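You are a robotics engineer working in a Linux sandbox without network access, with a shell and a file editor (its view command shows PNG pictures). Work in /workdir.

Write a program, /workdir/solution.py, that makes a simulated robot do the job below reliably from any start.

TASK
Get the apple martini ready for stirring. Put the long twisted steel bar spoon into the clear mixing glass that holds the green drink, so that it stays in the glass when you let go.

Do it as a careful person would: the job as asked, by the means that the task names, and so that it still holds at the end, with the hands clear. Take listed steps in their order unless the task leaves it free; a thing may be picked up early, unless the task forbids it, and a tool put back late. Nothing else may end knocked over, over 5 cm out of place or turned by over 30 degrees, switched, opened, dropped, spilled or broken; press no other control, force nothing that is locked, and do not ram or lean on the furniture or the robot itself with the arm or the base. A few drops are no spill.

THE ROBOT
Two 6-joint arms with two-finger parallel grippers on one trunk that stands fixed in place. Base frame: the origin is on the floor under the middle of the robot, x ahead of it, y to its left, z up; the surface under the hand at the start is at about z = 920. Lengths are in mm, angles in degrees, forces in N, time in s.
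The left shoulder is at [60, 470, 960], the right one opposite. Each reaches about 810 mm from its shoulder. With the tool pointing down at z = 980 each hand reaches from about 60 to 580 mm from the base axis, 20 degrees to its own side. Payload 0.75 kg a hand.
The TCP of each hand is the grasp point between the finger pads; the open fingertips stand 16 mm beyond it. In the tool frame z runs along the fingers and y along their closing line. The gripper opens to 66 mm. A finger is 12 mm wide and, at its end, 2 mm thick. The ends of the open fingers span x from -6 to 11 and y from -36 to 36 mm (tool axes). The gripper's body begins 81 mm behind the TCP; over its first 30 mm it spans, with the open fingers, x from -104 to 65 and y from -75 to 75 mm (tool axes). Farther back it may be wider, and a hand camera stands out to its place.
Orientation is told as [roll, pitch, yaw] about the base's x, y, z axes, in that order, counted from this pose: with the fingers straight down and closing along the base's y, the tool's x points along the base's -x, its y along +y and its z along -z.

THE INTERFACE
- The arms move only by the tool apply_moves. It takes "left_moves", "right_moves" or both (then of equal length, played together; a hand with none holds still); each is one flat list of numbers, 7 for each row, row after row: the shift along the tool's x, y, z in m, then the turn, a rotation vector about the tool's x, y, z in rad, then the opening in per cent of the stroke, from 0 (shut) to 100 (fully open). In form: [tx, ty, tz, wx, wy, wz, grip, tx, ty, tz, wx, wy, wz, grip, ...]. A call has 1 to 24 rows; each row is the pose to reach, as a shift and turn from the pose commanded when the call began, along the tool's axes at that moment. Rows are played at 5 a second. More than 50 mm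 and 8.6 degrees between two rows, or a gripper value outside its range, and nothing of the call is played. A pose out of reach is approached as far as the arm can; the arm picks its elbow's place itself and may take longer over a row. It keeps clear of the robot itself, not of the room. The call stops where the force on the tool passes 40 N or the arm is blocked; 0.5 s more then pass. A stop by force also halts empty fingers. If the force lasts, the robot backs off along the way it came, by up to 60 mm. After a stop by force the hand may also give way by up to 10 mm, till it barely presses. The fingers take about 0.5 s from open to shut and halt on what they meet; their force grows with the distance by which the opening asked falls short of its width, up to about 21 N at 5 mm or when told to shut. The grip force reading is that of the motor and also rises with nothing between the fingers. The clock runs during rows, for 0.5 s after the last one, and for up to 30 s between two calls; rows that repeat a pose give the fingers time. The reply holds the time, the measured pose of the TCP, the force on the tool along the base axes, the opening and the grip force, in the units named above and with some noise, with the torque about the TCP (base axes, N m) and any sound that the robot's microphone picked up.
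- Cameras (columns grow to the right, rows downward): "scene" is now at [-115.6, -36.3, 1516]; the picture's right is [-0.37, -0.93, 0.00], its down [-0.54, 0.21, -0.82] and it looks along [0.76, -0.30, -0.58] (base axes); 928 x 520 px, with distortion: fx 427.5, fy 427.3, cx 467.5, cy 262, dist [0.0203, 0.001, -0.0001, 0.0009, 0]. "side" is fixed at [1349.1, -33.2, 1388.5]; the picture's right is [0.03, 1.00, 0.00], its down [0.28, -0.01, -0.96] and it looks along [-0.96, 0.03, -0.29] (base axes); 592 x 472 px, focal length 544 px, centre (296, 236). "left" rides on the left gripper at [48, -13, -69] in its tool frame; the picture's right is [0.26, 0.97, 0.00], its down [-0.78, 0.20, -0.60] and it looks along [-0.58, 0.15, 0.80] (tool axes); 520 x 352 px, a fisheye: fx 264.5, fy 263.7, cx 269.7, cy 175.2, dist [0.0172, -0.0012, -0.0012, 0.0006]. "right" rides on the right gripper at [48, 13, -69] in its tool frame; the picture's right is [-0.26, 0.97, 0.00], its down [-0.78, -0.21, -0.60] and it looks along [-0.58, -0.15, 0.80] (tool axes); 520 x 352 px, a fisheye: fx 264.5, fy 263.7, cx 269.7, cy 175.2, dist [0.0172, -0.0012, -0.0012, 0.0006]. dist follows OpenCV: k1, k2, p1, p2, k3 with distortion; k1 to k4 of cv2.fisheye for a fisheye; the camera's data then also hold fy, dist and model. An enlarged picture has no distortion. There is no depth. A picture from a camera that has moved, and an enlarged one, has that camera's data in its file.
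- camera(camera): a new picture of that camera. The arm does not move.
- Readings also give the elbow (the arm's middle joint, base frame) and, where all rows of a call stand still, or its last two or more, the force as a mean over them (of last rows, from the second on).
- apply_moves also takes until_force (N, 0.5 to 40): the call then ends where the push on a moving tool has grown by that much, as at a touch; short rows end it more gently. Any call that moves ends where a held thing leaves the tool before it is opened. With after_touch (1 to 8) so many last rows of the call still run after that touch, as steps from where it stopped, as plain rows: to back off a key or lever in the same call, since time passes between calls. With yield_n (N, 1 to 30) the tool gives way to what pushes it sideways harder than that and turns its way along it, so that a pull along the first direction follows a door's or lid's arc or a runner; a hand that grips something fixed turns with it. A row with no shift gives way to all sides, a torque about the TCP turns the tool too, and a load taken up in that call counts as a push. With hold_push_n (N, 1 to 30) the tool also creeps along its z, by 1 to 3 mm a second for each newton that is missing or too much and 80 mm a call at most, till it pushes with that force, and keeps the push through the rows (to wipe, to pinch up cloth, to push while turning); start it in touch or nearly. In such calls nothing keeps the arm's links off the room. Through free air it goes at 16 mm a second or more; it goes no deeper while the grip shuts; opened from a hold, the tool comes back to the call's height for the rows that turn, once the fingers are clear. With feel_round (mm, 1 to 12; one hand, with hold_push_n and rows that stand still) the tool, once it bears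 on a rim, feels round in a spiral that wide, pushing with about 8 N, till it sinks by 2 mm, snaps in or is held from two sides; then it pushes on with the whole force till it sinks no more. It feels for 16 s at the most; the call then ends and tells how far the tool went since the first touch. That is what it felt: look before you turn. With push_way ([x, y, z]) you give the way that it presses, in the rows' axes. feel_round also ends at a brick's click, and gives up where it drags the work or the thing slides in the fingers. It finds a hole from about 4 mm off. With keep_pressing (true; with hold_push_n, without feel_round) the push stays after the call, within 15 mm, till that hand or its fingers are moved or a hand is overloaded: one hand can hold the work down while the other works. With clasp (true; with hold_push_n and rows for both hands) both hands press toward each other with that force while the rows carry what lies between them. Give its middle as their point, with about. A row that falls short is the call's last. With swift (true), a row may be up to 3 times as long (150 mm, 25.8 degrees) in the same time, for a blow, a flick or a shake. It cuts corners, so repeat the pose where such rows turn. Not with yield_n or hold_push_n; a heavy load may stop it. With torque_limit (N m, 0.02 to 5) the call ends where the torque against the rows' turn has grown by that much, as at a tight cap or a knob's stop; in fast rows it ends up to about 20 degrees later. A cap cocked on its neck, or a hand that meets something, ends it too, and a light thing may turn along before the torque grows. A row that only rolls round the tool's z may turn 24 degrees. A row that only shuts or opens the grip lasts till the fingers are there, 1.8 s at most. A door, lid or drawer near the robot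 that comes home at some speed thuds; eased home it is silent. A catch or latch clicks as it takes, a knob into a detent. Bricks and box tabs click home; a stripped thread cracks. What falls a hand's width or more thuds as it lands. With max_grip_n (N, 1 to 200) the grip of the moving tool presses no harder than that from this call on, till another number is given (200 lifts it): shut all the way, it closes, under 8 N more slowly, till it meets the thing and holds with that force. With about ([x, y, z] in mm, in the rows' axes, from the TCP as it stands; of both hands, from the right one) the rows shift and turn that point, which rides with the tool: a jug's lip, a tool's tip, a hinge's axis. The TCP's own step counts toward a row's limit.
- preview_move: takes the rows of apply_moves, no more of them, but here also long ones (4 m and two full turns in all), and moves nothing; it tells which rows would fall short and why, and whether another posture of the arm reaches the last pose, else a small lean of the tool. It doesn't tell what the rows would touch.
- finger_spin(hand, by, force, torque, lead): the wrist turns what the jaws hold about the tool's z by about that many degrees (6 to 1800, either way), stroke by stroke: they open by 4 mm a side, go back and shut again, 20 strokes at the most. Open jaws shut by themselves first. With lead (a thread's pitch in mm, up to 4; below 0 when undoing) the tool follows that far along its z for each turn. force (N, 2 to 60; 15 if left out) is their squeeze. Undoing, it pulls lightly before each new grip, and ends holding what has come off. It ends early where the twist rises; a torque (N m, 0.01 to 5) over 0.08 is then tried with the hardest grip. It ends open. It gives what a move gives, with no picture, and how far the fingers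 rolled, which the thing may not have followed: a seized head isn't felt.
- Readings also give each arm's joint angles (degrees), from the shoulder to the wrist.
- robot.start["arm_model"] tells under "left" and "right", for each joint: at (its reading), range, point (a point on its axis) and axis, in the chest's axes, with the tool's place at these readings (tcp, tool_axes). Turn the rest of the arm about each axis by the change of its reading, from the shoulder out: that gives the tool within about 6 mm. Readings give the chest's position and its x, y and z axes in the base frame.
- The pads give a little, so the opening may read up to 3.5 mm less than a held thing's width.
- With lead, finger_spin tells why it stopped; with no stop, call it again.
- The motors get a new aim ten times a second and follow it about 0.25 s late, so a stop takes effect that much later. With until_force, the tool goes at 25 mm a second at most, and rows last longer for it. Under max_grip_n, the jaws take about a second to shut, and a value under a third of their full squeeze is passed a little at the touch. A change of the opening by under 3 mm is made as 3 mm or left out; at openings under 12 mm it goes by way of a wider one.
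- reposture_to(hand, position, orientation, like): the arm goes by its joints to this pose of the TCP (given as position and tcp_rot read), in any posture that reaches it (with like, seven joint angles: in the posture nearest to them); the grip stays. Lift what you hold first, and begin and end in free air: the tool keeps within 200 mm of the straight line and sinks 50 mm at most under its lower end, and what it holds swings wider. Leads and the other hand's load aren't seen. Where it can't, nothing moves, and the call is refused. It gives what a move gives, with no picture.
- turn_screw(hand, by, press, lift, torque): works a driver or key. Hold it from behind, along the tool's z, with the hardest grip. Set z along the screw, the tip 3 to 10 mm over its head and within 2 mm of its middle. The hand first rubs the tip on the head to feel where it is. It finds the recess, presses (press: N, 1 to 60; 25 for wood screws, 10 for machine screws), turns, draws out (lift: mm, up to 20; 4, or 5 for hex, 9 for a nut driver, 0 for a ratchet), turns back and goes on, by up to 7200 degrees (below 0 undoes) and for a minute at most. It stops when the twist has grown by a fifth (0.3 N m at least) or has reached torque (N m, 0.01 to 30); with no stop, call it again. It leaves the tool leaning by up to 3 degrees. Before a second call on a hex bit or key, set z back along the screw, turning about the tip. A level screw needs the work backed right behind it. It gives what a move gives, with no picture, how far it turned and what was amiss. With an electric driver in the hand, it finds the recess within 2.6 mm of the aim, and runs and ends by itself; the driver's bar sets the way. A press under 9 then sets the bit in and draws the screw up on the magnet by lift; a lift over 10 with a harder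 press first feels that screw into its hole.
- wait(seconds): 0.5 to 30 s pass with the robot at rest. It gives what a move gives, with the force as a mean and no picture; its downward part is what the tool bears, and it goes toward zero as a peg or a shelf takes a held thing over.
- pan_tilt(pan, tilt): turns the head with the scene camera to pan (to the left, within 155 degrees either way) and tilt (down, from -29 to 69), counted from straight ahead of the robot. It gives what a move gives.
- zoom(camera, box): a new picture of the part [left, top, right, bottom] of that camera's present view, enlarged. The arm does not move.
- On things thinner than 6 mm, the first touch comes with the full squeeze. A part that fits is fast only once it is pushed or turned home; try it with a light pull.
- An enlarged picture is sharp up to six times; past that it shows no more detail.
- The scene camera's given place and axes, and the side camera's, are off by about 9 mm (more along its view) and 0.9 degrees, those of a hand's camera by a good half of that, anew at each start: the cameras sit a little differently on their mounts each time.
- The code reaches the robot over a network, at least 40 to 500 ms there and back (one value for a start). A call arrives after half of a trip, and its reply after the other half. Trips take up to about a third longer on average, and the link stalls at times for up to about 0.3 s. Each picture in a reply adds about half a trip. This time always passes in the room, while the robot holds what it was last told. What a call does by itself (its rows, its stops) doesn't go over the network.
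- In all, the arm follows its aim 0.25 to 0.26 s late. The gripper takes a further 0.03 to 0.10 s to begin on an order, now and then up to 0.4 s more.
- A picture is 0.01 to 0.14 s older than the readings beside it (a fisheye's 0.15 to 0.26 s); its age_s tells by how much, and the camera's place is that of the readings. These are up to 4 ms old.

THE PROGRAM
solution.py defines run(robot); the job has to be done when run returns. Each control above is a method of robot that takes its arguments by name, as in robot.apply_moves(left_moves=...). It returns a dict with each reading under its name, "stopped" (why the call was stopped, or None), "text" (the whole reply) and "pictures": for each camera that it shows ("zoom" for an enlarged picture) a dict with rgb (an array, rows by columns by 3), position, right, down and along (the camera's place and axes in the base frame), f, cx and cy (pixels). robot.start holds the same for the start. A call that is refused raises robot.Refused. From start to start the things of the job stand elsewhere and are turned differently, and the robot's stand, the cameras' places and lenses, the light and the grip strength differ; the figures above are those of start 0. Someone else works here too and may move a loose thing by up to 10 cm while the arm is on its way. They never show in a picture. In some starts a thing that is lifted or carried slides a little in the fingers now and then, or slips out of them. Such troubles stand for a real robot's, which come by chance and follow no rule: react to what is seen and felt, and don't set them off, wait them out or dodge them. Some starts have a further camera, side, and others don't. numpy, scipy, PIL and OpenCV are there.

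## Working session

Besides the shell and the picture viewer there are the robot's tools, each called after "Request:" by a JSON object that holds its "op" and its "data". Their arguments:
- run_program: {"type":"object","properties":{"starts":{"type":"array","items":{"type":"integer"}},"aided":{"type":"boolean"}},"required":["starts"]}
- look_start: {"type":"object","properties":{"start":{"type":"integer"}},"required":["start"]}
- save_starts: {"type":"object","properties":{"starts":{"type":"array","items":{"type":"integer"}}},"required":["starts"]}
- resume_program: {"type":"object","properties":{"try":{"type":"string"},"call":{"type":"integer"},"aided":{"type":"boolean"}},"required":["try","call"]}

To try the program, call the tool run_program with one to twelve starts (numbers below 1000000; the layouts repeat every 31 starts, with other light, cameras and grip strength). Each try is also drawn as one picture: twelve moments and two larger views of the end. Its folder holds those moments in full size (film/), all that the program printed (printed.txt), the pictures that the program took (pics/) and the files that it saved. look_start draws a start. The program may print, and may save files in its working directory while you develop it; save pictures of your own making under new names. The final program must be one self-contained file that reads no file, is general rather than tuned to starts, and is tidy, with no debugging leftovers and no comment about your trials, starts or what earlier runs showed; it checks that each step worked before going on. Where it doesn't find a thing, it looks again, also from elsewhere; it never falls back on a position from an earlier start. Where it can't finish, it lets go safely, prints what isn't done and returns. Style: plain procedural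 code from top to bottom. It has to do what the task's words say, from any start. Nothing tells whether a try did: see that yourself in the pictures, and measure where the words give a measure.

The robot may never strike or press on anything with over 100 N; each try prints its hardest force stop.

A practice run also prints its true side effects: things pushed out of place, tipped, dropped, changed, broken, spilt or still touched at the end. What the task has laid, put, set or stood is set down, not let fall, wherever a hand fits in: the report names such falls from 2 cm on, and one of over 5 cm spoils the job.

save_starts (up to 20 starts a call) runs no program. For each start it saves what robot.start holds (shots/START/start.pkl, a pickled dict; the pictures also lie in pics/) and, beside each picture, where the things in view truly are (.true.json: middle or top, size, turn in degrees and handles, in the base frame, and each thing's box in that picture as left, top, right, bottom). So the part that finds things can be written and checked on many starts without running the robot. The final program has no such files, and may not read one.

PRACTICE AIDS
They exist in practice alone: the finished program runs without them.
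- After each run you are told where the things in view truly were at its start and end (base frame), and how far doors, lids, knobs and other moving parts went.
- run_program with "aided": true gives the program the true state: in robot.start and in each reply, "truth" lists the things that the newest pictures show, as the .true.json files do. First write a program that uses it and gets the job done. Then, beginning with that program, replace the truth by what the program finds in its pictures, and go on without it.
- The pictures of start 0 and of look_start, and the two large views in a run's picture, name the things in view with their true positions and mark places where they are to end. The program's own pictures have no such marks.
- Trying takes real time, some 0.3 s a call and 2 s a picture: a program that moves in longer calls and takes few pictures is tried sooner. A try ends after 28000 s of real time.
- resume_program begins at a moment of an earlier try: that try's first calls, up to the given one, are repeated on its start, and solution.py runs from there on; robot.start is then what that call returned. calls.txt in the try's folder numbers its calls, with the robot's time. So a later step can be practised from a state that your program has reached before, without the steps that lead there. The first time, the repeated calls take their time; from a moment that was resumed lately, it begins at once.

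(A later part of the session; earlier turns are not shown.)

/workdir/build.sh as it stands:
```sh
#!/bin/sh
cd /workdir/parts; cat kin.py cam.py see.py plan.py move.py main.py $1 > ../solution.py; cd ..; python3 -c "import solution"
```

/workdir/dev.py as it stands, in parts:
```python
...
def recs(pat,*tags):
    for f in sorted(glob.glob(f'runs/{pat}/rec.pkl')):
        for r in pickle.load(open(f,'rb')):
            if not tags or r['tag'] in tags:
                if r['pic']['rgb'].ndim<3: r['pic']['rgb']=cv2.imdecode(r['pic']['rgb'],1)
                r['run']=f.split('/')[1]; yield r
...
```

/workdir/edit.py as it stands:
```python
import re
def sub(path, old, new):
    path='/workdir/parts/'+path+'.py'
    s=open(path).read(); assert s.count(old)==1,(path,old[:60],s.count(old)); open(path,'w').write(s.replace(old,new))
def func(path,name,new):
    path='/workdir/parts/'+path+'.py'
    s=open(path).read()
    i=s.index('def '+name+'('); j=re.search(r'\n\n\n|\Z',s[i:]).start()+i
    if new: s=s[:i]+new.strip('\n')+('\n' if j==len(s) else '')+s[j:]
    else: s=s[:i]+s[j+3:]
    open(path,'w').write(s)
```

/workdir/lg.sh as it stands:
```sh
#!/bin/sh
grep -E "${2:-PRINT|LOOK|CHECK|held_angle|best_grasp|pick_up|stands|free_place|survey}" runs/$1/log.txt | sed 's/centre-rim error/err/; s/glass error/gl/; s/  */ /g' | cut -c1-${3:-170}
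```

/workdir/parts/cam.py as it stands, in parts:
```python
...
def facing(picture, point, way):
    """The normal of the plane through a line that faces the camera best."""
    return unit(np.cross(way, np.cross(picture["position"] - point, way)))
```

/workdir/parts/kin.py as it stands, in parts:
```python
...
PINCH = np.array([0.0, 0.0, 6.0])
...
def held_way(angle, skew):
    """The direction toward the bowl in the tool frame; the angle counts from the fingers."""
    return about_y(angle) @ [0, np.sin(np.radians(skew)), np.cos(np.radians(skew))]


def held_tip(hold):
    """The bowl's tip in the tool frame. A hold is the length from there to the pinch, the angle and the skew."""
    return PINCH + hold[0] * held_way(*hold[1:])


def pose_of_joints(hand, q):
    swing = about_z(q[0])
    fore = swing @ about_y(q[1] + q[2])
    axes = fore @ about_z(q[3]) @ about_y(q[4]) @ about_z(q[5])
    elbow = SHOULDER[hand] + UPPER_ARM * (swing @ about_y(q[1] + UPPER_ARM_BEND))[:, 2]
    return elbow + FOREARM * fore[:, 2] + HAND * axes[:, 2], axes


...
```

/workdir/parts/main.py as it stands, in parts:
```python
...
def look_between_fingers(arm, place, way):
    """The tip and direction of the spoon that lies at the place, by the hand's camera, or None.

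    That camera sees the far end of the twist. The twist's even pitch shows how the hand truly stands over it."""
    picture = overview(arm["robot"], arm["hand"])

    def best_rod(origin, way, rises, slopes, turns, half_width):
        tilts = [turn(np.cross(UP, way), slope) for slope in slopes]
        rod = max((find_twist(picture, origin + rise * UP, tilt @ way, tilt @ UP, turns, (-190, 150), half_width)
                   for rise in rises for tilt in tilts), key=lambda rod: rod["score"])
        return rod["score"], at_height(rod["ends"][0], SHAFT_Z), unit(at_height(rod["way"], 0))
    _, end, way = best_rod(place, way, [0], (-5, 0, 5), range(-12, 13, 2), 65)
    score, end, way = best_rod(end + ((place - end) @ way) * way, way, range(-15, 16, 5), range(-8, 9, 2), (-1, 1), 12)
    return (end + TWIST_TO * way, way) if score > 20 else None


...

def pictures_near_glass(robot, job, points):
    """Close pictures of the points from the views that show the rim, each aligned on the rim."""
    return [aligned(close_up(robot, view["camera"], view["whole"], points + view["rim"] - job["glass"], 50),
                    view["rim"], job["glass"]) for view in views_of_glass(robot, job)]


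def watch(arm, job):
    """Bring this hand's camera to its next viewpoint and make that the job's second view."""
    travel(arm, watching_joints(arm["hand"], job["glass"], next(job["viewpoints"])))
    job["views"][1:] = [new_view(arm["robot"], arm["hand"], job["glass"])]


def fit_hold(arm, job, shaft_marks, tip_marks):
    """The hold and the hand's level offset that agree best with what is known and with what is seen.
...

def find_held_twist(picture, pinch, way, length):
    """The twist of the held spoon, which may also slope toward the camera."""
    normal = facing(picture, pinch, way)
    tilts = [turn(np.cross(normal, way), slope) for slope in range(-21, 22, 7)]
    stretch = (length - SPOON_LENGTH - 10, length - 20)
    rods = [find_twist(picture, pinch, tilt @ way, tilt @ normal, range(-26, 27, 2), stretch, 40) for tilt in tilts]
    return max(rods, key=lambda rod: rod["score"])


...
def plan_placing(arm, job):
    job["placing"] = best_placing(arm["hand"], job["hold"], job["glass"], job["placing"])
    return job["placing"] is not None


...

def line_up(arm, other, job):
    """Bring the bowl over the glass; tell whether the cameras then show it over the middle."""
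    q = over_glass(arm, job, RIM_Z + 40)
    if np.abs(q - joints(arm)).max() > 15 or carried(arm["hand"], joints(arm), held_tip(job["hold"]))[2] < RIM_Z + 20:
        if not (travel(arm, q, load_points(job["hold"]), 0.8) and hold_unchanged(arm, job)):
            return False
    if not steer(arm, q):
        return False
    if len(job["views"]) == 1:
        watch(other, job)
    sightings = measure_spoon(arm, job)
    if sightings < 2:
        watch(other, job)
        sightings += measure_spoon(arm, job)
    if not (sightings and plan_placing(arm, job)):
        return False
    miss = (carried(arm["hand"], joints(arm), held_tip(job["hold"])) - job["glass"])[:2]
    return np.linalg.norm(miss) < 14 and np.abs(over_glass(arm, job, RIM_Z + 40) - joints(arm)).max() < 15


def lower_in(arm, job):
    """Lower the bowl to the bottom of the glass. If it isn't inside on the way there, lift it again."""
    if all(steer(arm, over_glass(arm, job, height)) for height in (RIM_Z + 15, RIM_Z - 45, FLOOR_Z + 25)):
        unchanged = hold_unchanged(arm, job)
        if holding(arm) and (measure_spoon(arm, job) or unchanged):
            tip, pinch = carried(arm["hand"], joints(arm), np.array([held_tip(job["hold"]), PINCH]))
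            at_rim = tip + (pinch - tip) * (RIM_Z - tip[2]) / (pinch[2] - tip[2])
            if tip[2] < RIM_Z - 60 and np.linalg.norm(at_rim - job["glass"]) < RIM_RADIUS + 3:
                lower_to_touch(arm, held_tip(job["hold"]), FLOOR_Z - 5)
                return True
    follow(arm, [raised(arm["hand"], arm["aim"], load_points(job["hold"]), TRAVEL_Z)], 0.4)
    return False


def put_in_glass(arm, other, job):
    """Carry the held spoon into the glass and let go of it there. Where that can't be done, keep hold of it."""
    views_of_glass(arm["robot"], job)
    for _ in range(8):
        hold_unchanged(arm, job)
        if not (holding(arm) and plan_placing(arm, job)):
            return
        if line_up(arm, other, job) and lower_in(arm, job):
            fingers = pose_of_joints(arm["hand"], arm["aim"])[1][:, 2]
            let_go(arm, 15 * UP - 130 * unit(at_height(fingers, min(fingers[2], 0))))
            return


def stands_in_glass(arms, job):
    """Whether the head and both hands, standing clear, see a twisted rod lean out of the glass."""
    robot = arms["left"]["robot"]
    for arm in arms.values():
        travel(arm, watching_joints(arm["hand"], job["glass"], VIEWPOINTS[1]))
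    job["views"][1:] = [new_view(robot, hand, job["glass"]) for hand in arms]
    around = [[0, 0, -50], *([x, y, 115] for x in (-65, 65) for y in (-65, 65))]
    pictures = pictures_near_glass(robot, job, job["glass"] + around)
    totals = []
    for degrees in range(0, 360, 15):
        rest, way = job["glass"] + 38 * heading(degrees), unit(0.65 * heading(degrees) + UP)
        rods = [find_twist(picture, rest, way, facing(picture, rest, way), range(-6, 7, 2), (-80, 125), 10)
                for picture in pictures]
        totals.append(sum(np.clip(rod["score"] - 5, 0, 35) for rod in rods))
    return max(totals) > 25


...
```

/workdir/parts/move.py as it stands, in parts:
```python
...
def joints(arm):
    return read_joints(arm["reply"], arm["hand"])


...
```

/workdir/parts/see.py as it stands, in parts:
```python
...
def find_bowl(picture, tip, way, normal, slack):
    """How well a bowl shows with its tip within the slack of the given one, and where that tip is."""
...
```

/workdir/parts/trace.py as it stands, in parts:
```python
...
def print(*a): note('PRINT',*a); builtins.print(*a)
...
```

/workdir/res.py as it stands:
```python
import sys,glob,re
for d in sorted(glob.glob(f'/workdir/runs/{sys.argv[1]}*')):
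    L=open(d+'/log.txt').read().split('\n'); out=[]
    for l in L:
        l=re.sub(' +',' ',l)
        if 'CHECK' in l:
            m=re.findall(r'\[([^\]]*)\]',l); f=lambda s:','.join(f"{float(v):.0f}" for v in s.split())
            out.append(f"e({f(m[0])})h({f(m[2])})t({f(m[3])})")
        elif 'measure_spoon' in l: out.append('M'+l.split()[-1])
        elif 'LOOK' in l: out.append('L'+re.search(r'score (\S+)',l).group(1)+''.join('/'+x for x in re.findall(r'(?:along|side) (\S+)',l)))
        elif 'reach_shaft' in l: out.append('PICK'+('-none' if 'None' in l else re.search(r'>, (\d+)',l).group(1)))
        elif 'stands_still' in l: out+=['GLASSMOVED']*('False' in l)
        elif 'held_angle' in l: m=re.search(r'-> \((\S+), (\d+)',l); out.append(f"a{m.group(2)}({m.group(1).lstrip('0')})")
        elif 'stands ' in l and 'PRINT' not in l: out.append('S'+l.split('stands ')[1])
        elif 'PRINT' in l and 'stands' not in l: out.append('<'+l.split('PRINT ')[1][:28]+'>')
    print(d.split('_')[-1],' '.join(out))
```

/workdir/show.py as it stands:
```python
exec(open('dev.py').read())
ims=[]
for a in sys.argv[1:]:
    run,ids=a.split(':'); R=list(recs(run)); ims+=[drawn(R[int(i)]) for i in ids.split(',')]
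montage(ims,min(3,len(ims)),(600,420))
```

Request:
{"op": "run_program", "data": {"starts": [62,93,124,70,74,79,80,84,64,66,110,111], "aided": true}}

```text
start 62: the program ran to its end; ended at 85 s after 84 calls; force stops 0; side effects: none; picture: runs/014_start62/film.png
truly, at the start (base frame, mm): bar spoon middle [522.0, 65.0, 932.0], turned -171.0 degrees; mixing glass middle [485.0, -98.0, 985.0], turned 115.0 degrees; ice tongs middle [608.0, -415.0, 931.0], turned -87.0 degrees; measuring jug middle [670.0, 423.0, 974.0], turned -78.0 degrees
truly, at the end (base frame, mm): bar spoon middle [453.0, -76.0, 1046.0], turned -26.0 degrees; mixing glass middle [485.0, -98.0, 985.0], turned 115.0 degrees; measuring teaspoon middle [599.0, 235.0, 923.0], turned -81.0 degrees; ice tongs middle [608.0, -415.0, 931.0], turned -87.0 degrees; measuring tablespoon middle [682.0, 226.0, 925.0], turned -86.0 degrees; measuring jug middle [670.0, 423.0, 974.0], turned -78.0 degrees
The bar spoon stands in the mixing glass.
calls 84 time 82.4

start 93: the program ran to its end; ended at 115 s after 103 calls; force stops 0; side effects: none; picture: runs/014_start93/film.png
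truly, at the start (base frame, mm): bar spoon middle [522.0, 65.0, 932.0], turned -171.0 degrees; mixing glass middle [485.0, -98.0, 985.0], turned 115.0 degrees; ice tongs middle [608.0, -415.0, 931.0], turned -87.0 degrees; measuring jug middle [670.0, 423.0, 974.0], turned -78.0 degrees
truly, at the end (base frame, mm): bar spoon middle [472.0, -62.0, 1046.0], turned -74.0 degrees; mixing glass middle [485.0, -98.0, 985.0], turned 115.0 degrees; measuring teaspoon middle [599.0, 235.0, 923.0], turned -81.0 degrees; ice tongs middle [608.0, -415.0, 931.0], turned -87.0 degrees; measuring tablespoon middle [682.0, 226.0, 925.0], turned -86.0 degrees
The spoon is not in the hand; looking for it again.
The bar spoon stands in the mixing glass.
calls 103 time 110.8

start 124: the program ran to its end; ended at 187 s after 147 calls; force stops 0; side effects: none; picture: runs/014_start124/film.png
truly, at the start (base frame, mm): bar spoon middle [522.0, 65.0, 932.0], turned -171.0 degrees; mixing glass middle [485.0, -98.0, 985.0], turned 115.0 degrees; ice tongs middle [608.0, -415.0, 931.0], turned -87.0 degrees; measuring jug middle [670.0, 423.0, 974.0], turned -78.0 degrees
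truly, at the end (base frame, mm): bar spoon middle [476.0, -130.0, 1047.0], turned 70.0 degrees; mixing glass middle [485.0, -98.0, 985.0], turned 115.0 degrees; measuring teaspoon middle [599.0, 235.0, 923.0], turned -81.0 degrees; ice tongs middle [608.0, -415.0, 931.0], turned -87.0 degrees; measuring tablespoon middle [682.0, 226.0, 925.0], turned -86.0 degrees
A move stopped early: stopped in row 12 (left hand): the held thing left the tool; the commanded pose is now the measured one
The spoon is not in the hand; looking for it again.
Laying the spoon down to take it better.
The bar spoon stands in the mixing glass.
calls 147 time 182.5

start 70: the program ran to its end; ended at 99 s after 94 calls; force stops 0; side effects: none; picture: runs/014_start70/film.png
truly, at the start (base frame, mm): bar spoon middle [414.0, -44.0, 932.0], turned -111.0 degrees; mixing glass middle [571.0, 35.0, 985.0], turned 36.0 degrees; ice tongs middle [658.0, -415.0, 931.0], turned -87.0 degrees
truly, at the end (base frame, mm): bar spoon middle [556.0, 4.0, 1047.0], turned 65.0 degrees; mixing glass middle [571.0, 35.0, 985.0], turned 36.0 degrees; measuring teaspoon middle [649.0, 235.0, 923.0], turned -81.0 degrees; measuring jug middle [720.0, 423.0, 974.0], turned -78.0 degrees; ice tongs middle [658.0, -415.0, 931.0], turned -87.0 degrees; measuring tablespoon middle [732.0, 226.0, 925.0], turned -86.0 degrees
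The spoon is not in the hand; looking for it again.
The bar spoon stands in the mixing glass.
calls 94 time 97.4

start 74: the program ran to its end; ended at 129 s after 87 calls; force stops 0; side effects: none; picture: runs/014_start74/film.png
truly, at the start (base frame, mm): bar spoon middle [488.0, 154.0, 932.0], turned -176.0 degrees; mixing glass middle [418.0, 38.0, 985.0], turned -69.0 degrees; ice tongs middle [608.0, -365.0, 931.0], turned -87.0 degrees; measuring jug middle [670.0, 473.0, 974.0], turned -78.0 degrees; measuring teaspoon middle [599.0, 285.0, 923.0], turned -81.0 degrees
truly, at the end (base frame, mm): bar spoon middle [437.0, 10.0, 1047.0], turned 117.0 degrees; mixing glass middle [418.0, 38.0, 985.0], turned -69.0 degrees
The spoon is not in the hand; looking for it again.
The bar spoon stands in the mixing glass.
calls 87 time 122.3

start 79: the program ran to its end; ended at 116 s after 95 calls; force stops 0; side effects: none; picture: runs/014_start79/film.png
truly, at the start (base frame, mm): bar spoon middle [536.0, -199.0, 932.0], turned -171.0 degrees; mixing glass middle [500.0, 2.0, 985.0], turned -22.0 degrees; ice tongs middle [608.0, -465.0, 931.0], turned -87.0 degrees; measuring jug middle [670.0, 373.0, 974.0], turned -78.0 degrees
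truly, at the end (base frame, mm): bar spoon middle [490.0, 35.0, 1047.0], turned -69.0 degrees; mixing glass middle [500.0, 2.0, 985.0], turned -22.0 degrees; measuring jug middle [670.0, 373.0, 974.0], turned -78.0 degrees; measuring teaspoon middle [599.0, 185.0, 923.0], turned -81.0 degrees
The bar spoon stands in the mixing glass.
calls 95 time 109.6

start 80: the program ran to its end; ended at 99 s after 70 calls; force stops 0; side effects: none; picture: runs/014_start80/film.png
truly, at the start (base frame, mm): bar spoon middle [517.0, -115.0, 932.0], turned 166.0 degrees; mixing glass middle [465.0, 54.0, 985.0], turned -30.0 degrees; ice tongs middle [608.0, -365.0, 931.0], turned -87.0 degrees; measuring jug middle [670.0, 473.0, 974.0], turned -78.0 degrees; measuring teaspoon middle [599.0, 285.0, 923.0], turned -81.0 degrees
truly, at the end (base frame, mm): bar spoon middle [446.0, 20.0, 1046.0], turned 67.0 degrees; mixing glass middle [465.0, 54.0, 985.0], turned -30.0 degrees; ice tongs middle [608.0, -365.0, 931.0], turned -87.0 degrees
The bar spoon stands in the mixing glass.
calls 70 time 93.4

start 84: the program ran to its end; ended at 117 s after 88 calls; force stops 0; side effects: none; picture: runs/014_start84/film.png
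truly, at the start (base frame, mm): bar spoon middle [452.0, 165.0, 932.0], turned -79.0 degrees; mixing glass middle [538.0, -58.0, 985.0], turned 82.0 degrees; ice tongs middle [608.0, -415.0, 931.0], turned -87.0 degrees; measuring jug middle [670.0, 423.0, 974.0], turned -78.0 degrees
truly, at the end (base frame, mm): bar spoon middle [506.0, -69.0, 1047.0], turned 24.0 degrees; mixing glass middle [538.0, -58.0, 985.0], turned 82.0 degrees; measuring teaspoon middle [599.0, 235.0, 923.0], turned -81.0 degrees; ice tongs middle [608.0, -415.0, 931.0], turned -87.0 degrees; measuring tablespoon middle [682.0, 226.0, 925.0], turned -86.0 degrees; measuring jug middle [670.0, 423.0, 974.0], turned -78.0 degrees
The spoon is not in the hand; looking for it again.
The bar spoon stands in the mixing glass.
calls 88 time 112.4

start 64: the program ran to its end; ended at 74 s after 78 calls; force stops 0; side effects: none; picture: runs/014_start64/film.png
truly, at the start (base frame, mm): bar spoon middle [405.0, -95.0, 932.0], turned -175.0 degrees; mixing glass middle [456.0, 59.0, 985.0], turned -176.0 degrees; ice tongs middle [608.0, -415.0, 931.0], turned -87.0 degrees; measuring jug middle [670.0, 423.0, 974.0], turned -78.0 degrees
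truly, at the end (base frame, mm): bar spoon middle [475.0, 87.0, 1047.0], turned -124.0 degrees; mixing glass middle [456.0, 59.0, 985.0], turned -176.0 degrees; measuring jug middle [670.0, 423.0, 974.0], turned -78.0 degrees
The bar spoon stands in the mixing glass.
calls 78 time 71.8

start 66: the program ran to its end; ended at 96 s after 78 calls; force stops 0; side effects: none; picture: runs/014_start66/film.png
truly, at the start (base frame, mm): bar spoon middle [357.0, 69.0, 932.0], turned 174.0 degrees; mixing glass middle [430.0, -85.0, 985.0], turned 38.0 degrees; ice tongs middle [558.0, -365.0, 931.0], turned -87.0 degrees; measuring jug middle [620.0, 473.0, 974.0], turned -78.0 degrees; measuring teaspoon middle [549.0, 285.0, 923.0], turned -81.0 degrees
truly, at the end (base frame, mm): bar spoon middle [457.0, -107.0, 1047.0], turned 148.0 degrees; mixing glass middle [430.0, -85.0, 985.0], turned 38.0 degrees; ice tongs middle [558.0, -365.0, 931.0], turned -87.0 degrees; measuring teaspoon middle [549.0, 285.0, 923.0], turned -81.0 degrees
The bar spoon stands in the mixing glass.
calls 78 time 90.0

start 110: the program ran to its end; ended at 98 s after 93 calls; force stops 0; side effects: none; picture: runs/014_start110/film.png
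truly, at the start (base frame, mm): bar spoon middle [536.0, -199.0, 932.0], turned -171.0 degrees; mixing glass middle [500.0, 2.0, 985.0], turned -22.0 degrees; ice tongs middle [608.0, -465.0, 931.0], turned -87.0 degrees; measuring jug middle [670.0, 373.0, 974.0], turned -78.0 degrees
truly, at the end (base frame, mm): bar spoon middle [515.0, 32.0, 1047.0], turned -114.0 degrees; mixing glass middle [500.0, 2.0, 985.0], turned -22.0 degrees; measuring jug middle [670.0, 373.0, 974.0], turned -78.0 degrees; measuring teaspoon middle [599.0, 185.0, 923.0], turned -81.0 degrees; ice tongs middle [608.0, -465.0, 931.0], turned -87.0 degrees
The spoon is not in the hand; looking for it again.
The bar spoon stands in the mixing glass.
calls 93 time 95.4

start 111: the program ran to its end; ended at 102 s after 85 calls; force stops 0; side effects: none; picture: runs/014_start111/film.png
truly, at the start (base frame, mm): bar spoon middle [517.0, -115.0, 932.0], turned 166.0 degrees; mixing glass middle [465.0, 54.0, 985.0], turned -30.0 degrees; ice tongs middle [608.0, -365.0, 931.0], turned -87.0 degrees; measuring jug middle [670.0, 473.0, 974.0], turned -78.0 degrees; measuring teaspoon middle [599.0, 285.0, 923.0], turned -81.0 degrees
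truly, at the end (base frame, mm): bar spoon middle [452.0, 17.0, 1047.0], turned 78.0 degrees; mixing glass middle [465.0, 54.0, 985.0], turned -30.0 degrees; ice tongs middle [608.0, -365.0, 931.0], turned -87.0 degrees; measuring teaspoon middle [599.0, 285.0, 923.0], turned -81.0 degrees
The spoon is not in the hand; looking for it again.
The bar spoon stands in the mixing glass.
calls 85 time 99.7
```

```bash
cd /workdir && python3 res.py 014 | sed 's/<The spoon is not in the hand>//g'; python3 - <<'EOF'
import re,glob
# what the spoon does between the floor touch and the retreat
for d in sorted(glob.glob('/workdir/runs/01[34]*')):
    L=open(d+'/log.txt').read().split('\n')
    i=max(k for k,l in enumerate(L) if 'lower_to_touch' in l)
    z=lambda l:re.search(r'bar=\[([^\]]*)\]',l).group(1).replace('.0','').replace(' ','')
    f=lambda l:re.search(r'F=\[([^\]]*)\]',l).group(1).split()[-1]
    n=0
    while 'move' in L[i-1-n]: n+=1
    print(d.split('_')[-1],'steps',n,'touch',L[i].split()[-1],'z',z(L[i-1]).split(',')[2],'->',z(L[i+1]).split(',')[2],'Fz',f(L[i-1]),end=' | ')
EOF
```

```text
start110 L49/-27/-62 L28/47/-14 PICK-none  L49/-15/-7 L50/-2/-9 L47/-4/-9 L32/5/-11 PICK186 a82(.67) a90(.56) M2 e(-2,1,2)h(193,85,3)t(2,22,41) a90(.54) M2 e(1,2,1)h(191,86,4)t(-4,-1,36) a86(.57) M2 e(-1,0,-5)h(198,85,4)t(-6,-8,-101) STrue [78 50 82]
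start111 L41/9/3 L71/11/4 PICK-none  L43/15/4 L46/16/4 L47/13/4 L37/17/3 PICK186 a90(.77) a94(.86) M2 e(13,3,-1)h(168,97,1)t(-7,3,87) a98(.65) M2 e(2,1,2)h(166,100,0)t(-14,-3,-103) STrue [ 57 102 12]
start124 L23/-9/5 L33/-10/1 L42/-14/1 L38/5/-0 PICK186 <A move stopped early: stoppe>  L27/0/3 L34/4/-1 L33/3/-2 L33/5/-2 PICK165 <Laying the spoon down to tak> a122(.70) L58/7/4 L58/-12/1 L57/-2/1 L46/0/-0 PICK201 a78(.96) a78(.72) M2 e(-2,-1,5)h(222,81,0)t(9,-9,19) a82(.46) M1 e(1,4,-7)h(235,81,-0)t(9,15,-106) STrue [43 97 21]
start62 L63/-3/20 L44/4/12 L46/4/10 L44/6/10 PICK184 a102(.81) a98(.94) M2 e(8,6,4)h(202,109,-5)t(-24,-40,53) a98(.95) M1 e(5,2,4)h(202,111,-6)t(-5,-6,8) M1 e(2,1,4)h(202,110,-5)t(-7,-5,9) a106(.81) M2 e(2,-3,-1)h(208,113,-2)t(13,2,-102) STrue [ 8 68]
start64 L55/-2/18 L46/1/17 L40/-4/15 L28/7/13 PICK200 a90(.55) a90(.47) M2 e(6,4,-1)h(176,88,3)t(-14,-8,62) a90(.50) M2 e(2,-0,-0)h(177,86,3)t(-3,-5,39) a90(.32) M2 e(-3,-1,-2)h(178,84,2)t(-7,-7,-95) STrue [76 42 90]
start66 L44/-11/-8 L44/-8/-7 L37/-1/-6 L31/-9/-5 PICK193 a86(.63) a86(.70) M2 e(-2,-0,0)h(200,85,2)t(20,2,46) a86(.53) M2 e(-0,1,-2)h(200,84,2)t(-2,1,37) a90(.65) M2 e(1,1,-4)h(200,84,1)t(-10,3,-97) STrue [37 65 57]
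start70 L64/13/8 L95/26/4 PICK-none  L70/15/11 L65/9/10 L57/7/9 L50/5/9 PICK221 a78(.79) a82(.67) M2 e(-0,2,3)h(229,72,3)t(19,14,43) a82(.54) M2 e(0,0,2)h(227,72,4)t(4,0,27) a82(.60) M2 e(2,-0,-5)h(232,72,2)t(5,9,-104) STrue [60 90 1]
start74 L14 PICK-none  L27/-1/-0 L33/-3/-1 L39/-8/-2 L33/-4/-2 PICK198 a86(.61) a82(.70) M2 e(-5,-4,7)h(196,90,2)t(0,-1,42) a90(.47) M1 e(-6,-0,3)h(199,90,1)t(-12,15,-95) STrue [78 67 44]
start79 L49/-19/-8 L49/-18/-11 L41/-14/-11 L38/-10/-11 PICK198 a102(.72) a98(.80) M1 e(-52,0,25)h(197,98,-2)t(34,24,93) M2 e(-21,3,10)h(219,98,-6)t(69,22,75) a98(.87) a98(.68) M2 e(-13,-1,6)h(220,104,0)t(-22,-6,38) a102(.78) M2 e(-5,-2,3)h(224,105,2)t(5,-5,56) a98(.82) M1 e(1,-2,3)h(224,107,2)t(13,-13,-94) STrue [32 0 84]
start80 L45/14/-2 L58/-8/-1 L52/13/-2 L45/13/-2 PICK185 a94(.76) a90(.79) M2 e(11,2,-4)h(182,99,1)t(3,6,78) a94(.70) M2 e(7,-0,1)h(174,100,3)t(-10,7,-93) STrue [44 79 16]
start84 L74/2/-45 L25/61/5 PICK-none  L73/-0/-4 L69/-0/-2 L55/-6/-2 L48/11/0 PICK201 a82(.81) a78(.70) M2 e(1,-0,2)h(204,82,4)t(4,-7,54) a82(.47) M1 e(0,-2,-1)h(209,82,4)t(9,6,-103) STrue [ 3 68 45]
start93 L36/10/12 L11 PICK-none  L44/-1/17 L40/0/11 L38/13/10 L40/17/9 PICK186 a90(.43) a94(.53) M2 e(8,1,1)h(199,99,-3)t(-30,-24,45) a94(.49) a90(.56) M1 e(15,-5,-2)h(200,100,-4)t(-5,-8,64) M2 e(7,-3,6)h(193,100,-4)t(-16,-7,70) a90(.48) M2 e(5,-3,5)h(192,100,-4)t(-2,-4,42) a82(.41) M2 e(2,0,-2)h(200,100,-3)t(-2,-3,-108) STrue [28 90]
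start50 steps 5 touch 0 z 1059 -> 1047 Fz -6.2 | start51 steps 4 touch 0 z 1063 -> 1047 Fz 5.9 | start52 steps 8 touch 8.93 z 1061 -> 1047 Fz 1.4 | start53 steps 6 touch 10.61 z 1064 -> 1047 Fz 7.0 | start54 steps 4 touch 0 z 1063 -> 1047 Fz -4.1 | start55 steps 5 touch 0 z 1061 -> 1047 Fz 0.8 | start56 steps 3 touch 0 z 1064 -> 1047 Fz 1.6 | start58 steps 5 touch 0 z 1060 -> 1047 Fz 9.3 | start59 steps 7 touch 0 z 1048 -> 1047 Fz -0.7 | start60 steps 5 touch 0 z 1056 -> 1047 Fz -3.4 | start61 steps 6 touch 0 z 1056 -> 1047 Fz 0.8 | start62 steps 4 touch 8.55 z 1061 -> 1047 Fz -3.2 | start110 steps 4 touch 0 z 1061 -> 1047 Fz 0.6 | start111 steps 4 touch 11.00 z 1063 -> 1047 Fz 4.2 | start124 steps 4 touch 0 z 1061 -> 1047 Fz -7.6 | start62 steps 5 touch 9.37 z 1061 -> 1046 Fz 7.1 | start64 steps 6 touch 0 z 1059 -> 1047 Fz -3.5 | start66 steps 5 touch 0 z 1061 -> 1047 Fz 8.1 | start70 steps 4 touch 0 z 1061 -> 1047 Fz 6.6 | start74 steps 5 touch 0 z 1057 -> 1047 Fz 1.9 | start79 steps 6 touch 8.24 z 1058 -> 1047 Fz 4.5 | start80 steps 6 touch 8.35 z 1061 -> 1046 Fz 4.9 | start84 steps 5 touch 8.62 z 1059 -> 1047 Fz 4.7 | start93 steps 4 touch 8.25 z 1059 -> 1046 Fz 2.1 | 
```

```bash
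cd /workdir && for s in 74 93 124 111; do ./lg.sh 014_start$s "survey|LOOK" 110 | head -6; echo; done; ./lg.sh 014_start79 "find_rim|find_bowl|measure|reach" 110 | sed -n '9,24p'
```

```text
 1.3 #5 survey -> ([ 453. 31. 1050.], ([374.2 145.8 932. ], <-176.5|-0>))
 15.2 #11 LOOK pic 6 score 14 
 23.8 #18 survey -> ([ 453. 31. 1050.], ([343.5 175.4 932. ], <-176.0|-0>))
 37.2 #24 LOOK pic 13 score 27 err along -1 side -0 yaw 2
 40.9 #27 LOOK pic 15 score 33 err along -3 side -1 yaw 2
 44.3 #30 LOOK pic 17 score 39 err along -8 side -2 yaw 1

 1.2 #5 survey -> ([ 483. -80. 1050.], ([381.2 62.4 932. ], <-170.4|-0>))
 13.2 #11 LOOK pic 6 score 36 err along 10 side 12 yaw -4
 16.1 #14 LOOK pic 8 score 11 
 24.4 #21 survey -> ([ 483. -80. 1050.], ([310.2 35.8 932. ], <-170.3|-0>))
 36.1 #27 LOOK pic 15 score 44 err along -1 side 17 yaw -5
 39.0 #30 LOOK pic 17 score 40 err along 0 side 11 yaw -5

 1.4 #5 survey -> ([ 532. -105. 1050.], ([421.1 40.8 932. ], <-170.4|-0>))
 13.7 #11 LOOK pic 6 score 23 err along -9 side 5 yaw -2
 16.7 #14 LOOK pic 8 score 33 err along -10 side 1 yaw -3
 19.1 #17 LOOK pic 10 score 42 err along -14 side 1 yaw -2
 26.8 #26 LOOK pic 12 score 38 err along 5 side -0 yaw -2
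 40.2 #36 survey -> ([ 532. -105. 1050.], ([459. 12.3 932. ], <-158.9|-0>))

 1.3 #5 survey -> ([ 464. 52. 1050.], ([384.9 -89.1 932. ], <166.6|0>))
 13.7 #11 LOOK pic 6 score 41 err along 9 side 3 yaw -1
 16.2 #14 LOOK pic 8 score 71 err along 11 side 4 yaw -1
 24.2 #22 survey -> ([ 464. 52. 1050.], ([449.1 -99.7 932. ], <166.5|0>))
 36.5 #28 LOOK pic 16 score 43 err along 15 side 4 yaw -0
 39.0 #31 LOOK pic 18 score 46 err along 16 side 4 yaw 0

 28.3 #26 reach_shaft -> ([ 604.8 -176.5 932. ], <-171.4|0>, 198.14, [11.2 32.6 0. ])
 37.5 #29 find_rim (pic14) -> (0.95, [ 519. -10. 1050.])
 53.9 #37 find_rim (pic18) -> (0.95, [ 519. -10. 1050.])
 53.9 #38 find_rim (pic19) -> (0.81, [ 508.2 -23.4 1050. ])
 53.9 #39 find_rim (pic20) -> (0.82, [ 508.2 -23.4 1050. ])
 53.9 #40 find_rim (pic21) -> (0.81, [ 508.2 -23.4 1050. ])
 53.9 #42 find_bowl (pic22) -> (0.72, [ 537.5 44.5 1157.3])
 53.9 #42 find_bowl (pic23) -> (0.10, [ 561.9 74.8 1108.8])
 53.9 #42 measure_spoon -> 1
 60.2 #45 find_rim (pic25) -> (0.95, [ 519. -10. 1050.])
 60.2 #46 find_rim (pic26) -> (0.89, [ 515. -21.5 1050. ])
 60.2 #47 find_rim (pic27) -> (0.88, [ 515. -21.5 1050. ])
 60.2 #48 find_rim (pic28) -> (0.89, [ 515. -21.5 1050. ])
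 60.2 #50 find_bowl (pic29) -> (0.74, [ 575.6 28.1 1129.9])
 60.2 #50 find_bowl (pic30) -> (0.62, [ 590.3 40.4 1119.1])
 60.2 #50 measure_spoon -> 2
```

```bash
cd /workdir && python3 show.py 014_start74:6,13 014_start124:6 014_start79:22,23,30
```

```text
(no output)
```

View /workdir/v/a.png

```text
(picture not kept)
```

```bash
cd /workdir && cat > t5.py <<'EOF'
exec(open('dev.py').read())
n=0;diff=[];by={}
for pat in ('011*','012*','013*','014*'):
    for r in recs(pat):
        for name,pic,a,res in r.get('calls',[]):
            if name=='find_bowl' and a[3]==35 and abs(a[2][2])<0.99:
                p={**pic,'rgb':r['pic']['rgb']}
                f0,t0=find_bowl(p,*a[:3],35); f,t=find_bowl(p,*a[:3],80); n+=1
                hover=a[0][2]>1030
                if hover: by.setdefault(r['run'],[]).append((r['pic']['id'],round(float(f0),2)))
                if np.linalg.norm(t-t0)>4 and f>0.42: diff.append((r['run'],r['pic']['id'],'hover' if hover else 'in',round(float(f0),2),round(float(f),2),round(float((t-a[0])@a[1]))))
print(n); [print(d) for d in diff]
best=[]
for run,v in by.items():
    d=dict(v)
    for i,f in v:
        if i-1 not in d: best.append((max(f,d.get(i+1,0)),min(f,d.get(i+1,0)),run))
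print(len(best),sorted(best)[:8]); print('both',np.mean([b[1]>0.5 for b in best]))
EOF
python3 t5.py
```

```text
245
('011_start48', 37, 'in', 0.4, 0.51, -71)
('012_start33', 29, 'in', 0.45, 0.6, -66)
('013_start51', 41, 'in', 0.62, 0.62, -78)
('013_start59', 35, 'in', 0.41, 0.58, 72)
80 [(0.61, 0.47, '014_start79'), (0.65, 0.61, '014_start62'), (0.66, 0.65, '014_start70'), (0.67, 0.61, '014_start70'), (0.67, 0.64, '011_start31'), (0.68, 0.59, '013_start56'), (0.68, 0.62, '014_start62'), (0.69, 0.65, '014_start62')]
both 0.925
```

```bash
cd /workdir && python3 - <<'EOF'
from edit import *
sub('main','if score > 20 else None','if score > 13 else None')
sub('main','def find_held_twist(picture, pinch, way, length):','def find_held_twist(picture, pinch, way, length, slack):')
sub('main','range(-26, 27, 2), stretch, 40)','range(-26, 27, 2), stretch, slack)')
sub('main','''def pictures_near_glass(robot, job, points):''','''def pictures_near_glass(robot, job, points, margin):''')
sub('main','''points + view["rim"] - job["glass"], 50),''','''points + view["rim"] - job["glass"], margin),''')
sub('main','''job["glass"] + around)''','''job["glass"] + around, 50)''')
func('main','measure_spoon','''
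def measure_spoon(arm, job, slack):
    """Correct the job's hold and glass by pictures of the held spoon and the rim.

    Give the evidence: one for each view that showed the spoon, and one more if any showed its bowl."""
    place, axes = pose_of_joints(arm["hand"], joints(arm))
    pinch, way, length = place + axes @ PINCH, axes @ held_way(*job["hold"][1:]), job["hold"][0]
    pictures = pictures_near_glass(arm["robot"], job, np.array([pinch - 70 * way, pinch + length * way]), slack + 10)
    rods = [find_held_twist(picture, pinch, way, length, slack) for picture in pictures]
    eyes = [picture["position"] for picture in pictures]
    shaft_marks = [(eye, end) for eye, rod in zip(eyes, rods) if rod["score"] > 15 for end in rod["ends"]]
    if not shaft_marks:
        return 0
    hold, offset = fit_hold(arm, job, shaft_marks, [])
    tip, way = place + axes @ held_tip(hold) + offset, axes @ held_way(*hold[1:])
    bowls = [find_bowl(picture, tip, way, facing(picture, tip, way), slack) for picture in pictures]
    tip_marks = [(eye, seen) for eye, (fit, seen) in zip(eyes, bowls) if fit > 0.5]
    job["hold"], offset = fit_hold(arm, job, shaft_marks, tip_marks)
    job["glass"] = job["glass"] - offset
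    return len({tuple(eye) for eye, _ in shaft_marks + tip_marks}) + bool(tip_marks)
''')
sub('main','def line_up(arm, other, job):','def line_up(arm, other, job, evidence):')
sub('main','''    sightings = measure_spoon(arm, job)
    if sightings < 2:
        watch(other, job)
        sightings += measure_spoon(arm, job)
    if not (sightings and plan_placing(arm, job)):
        return False
''','''    if measure_spoon(arm, job, 70) < evidence:
        watch(other, job)
        return False
    if not plan_placing(arm, job):
        return False
''')
sub('main','(measure_spoon(arm, job) or unchanged)','(measure_spoon(arm, job, 35) or unchanged)')
sub('main','''    for _ in range(8):
        hold_unchanged''','''    for evidence in [3] * 6 + [2] * 4:
        hold_unchanged''')
sub('main','line_up(arm, other, job) and','line_up(arm, other, job, evidence) and')
EOF
./build.sh trace.py
```

```text
(no output)
```

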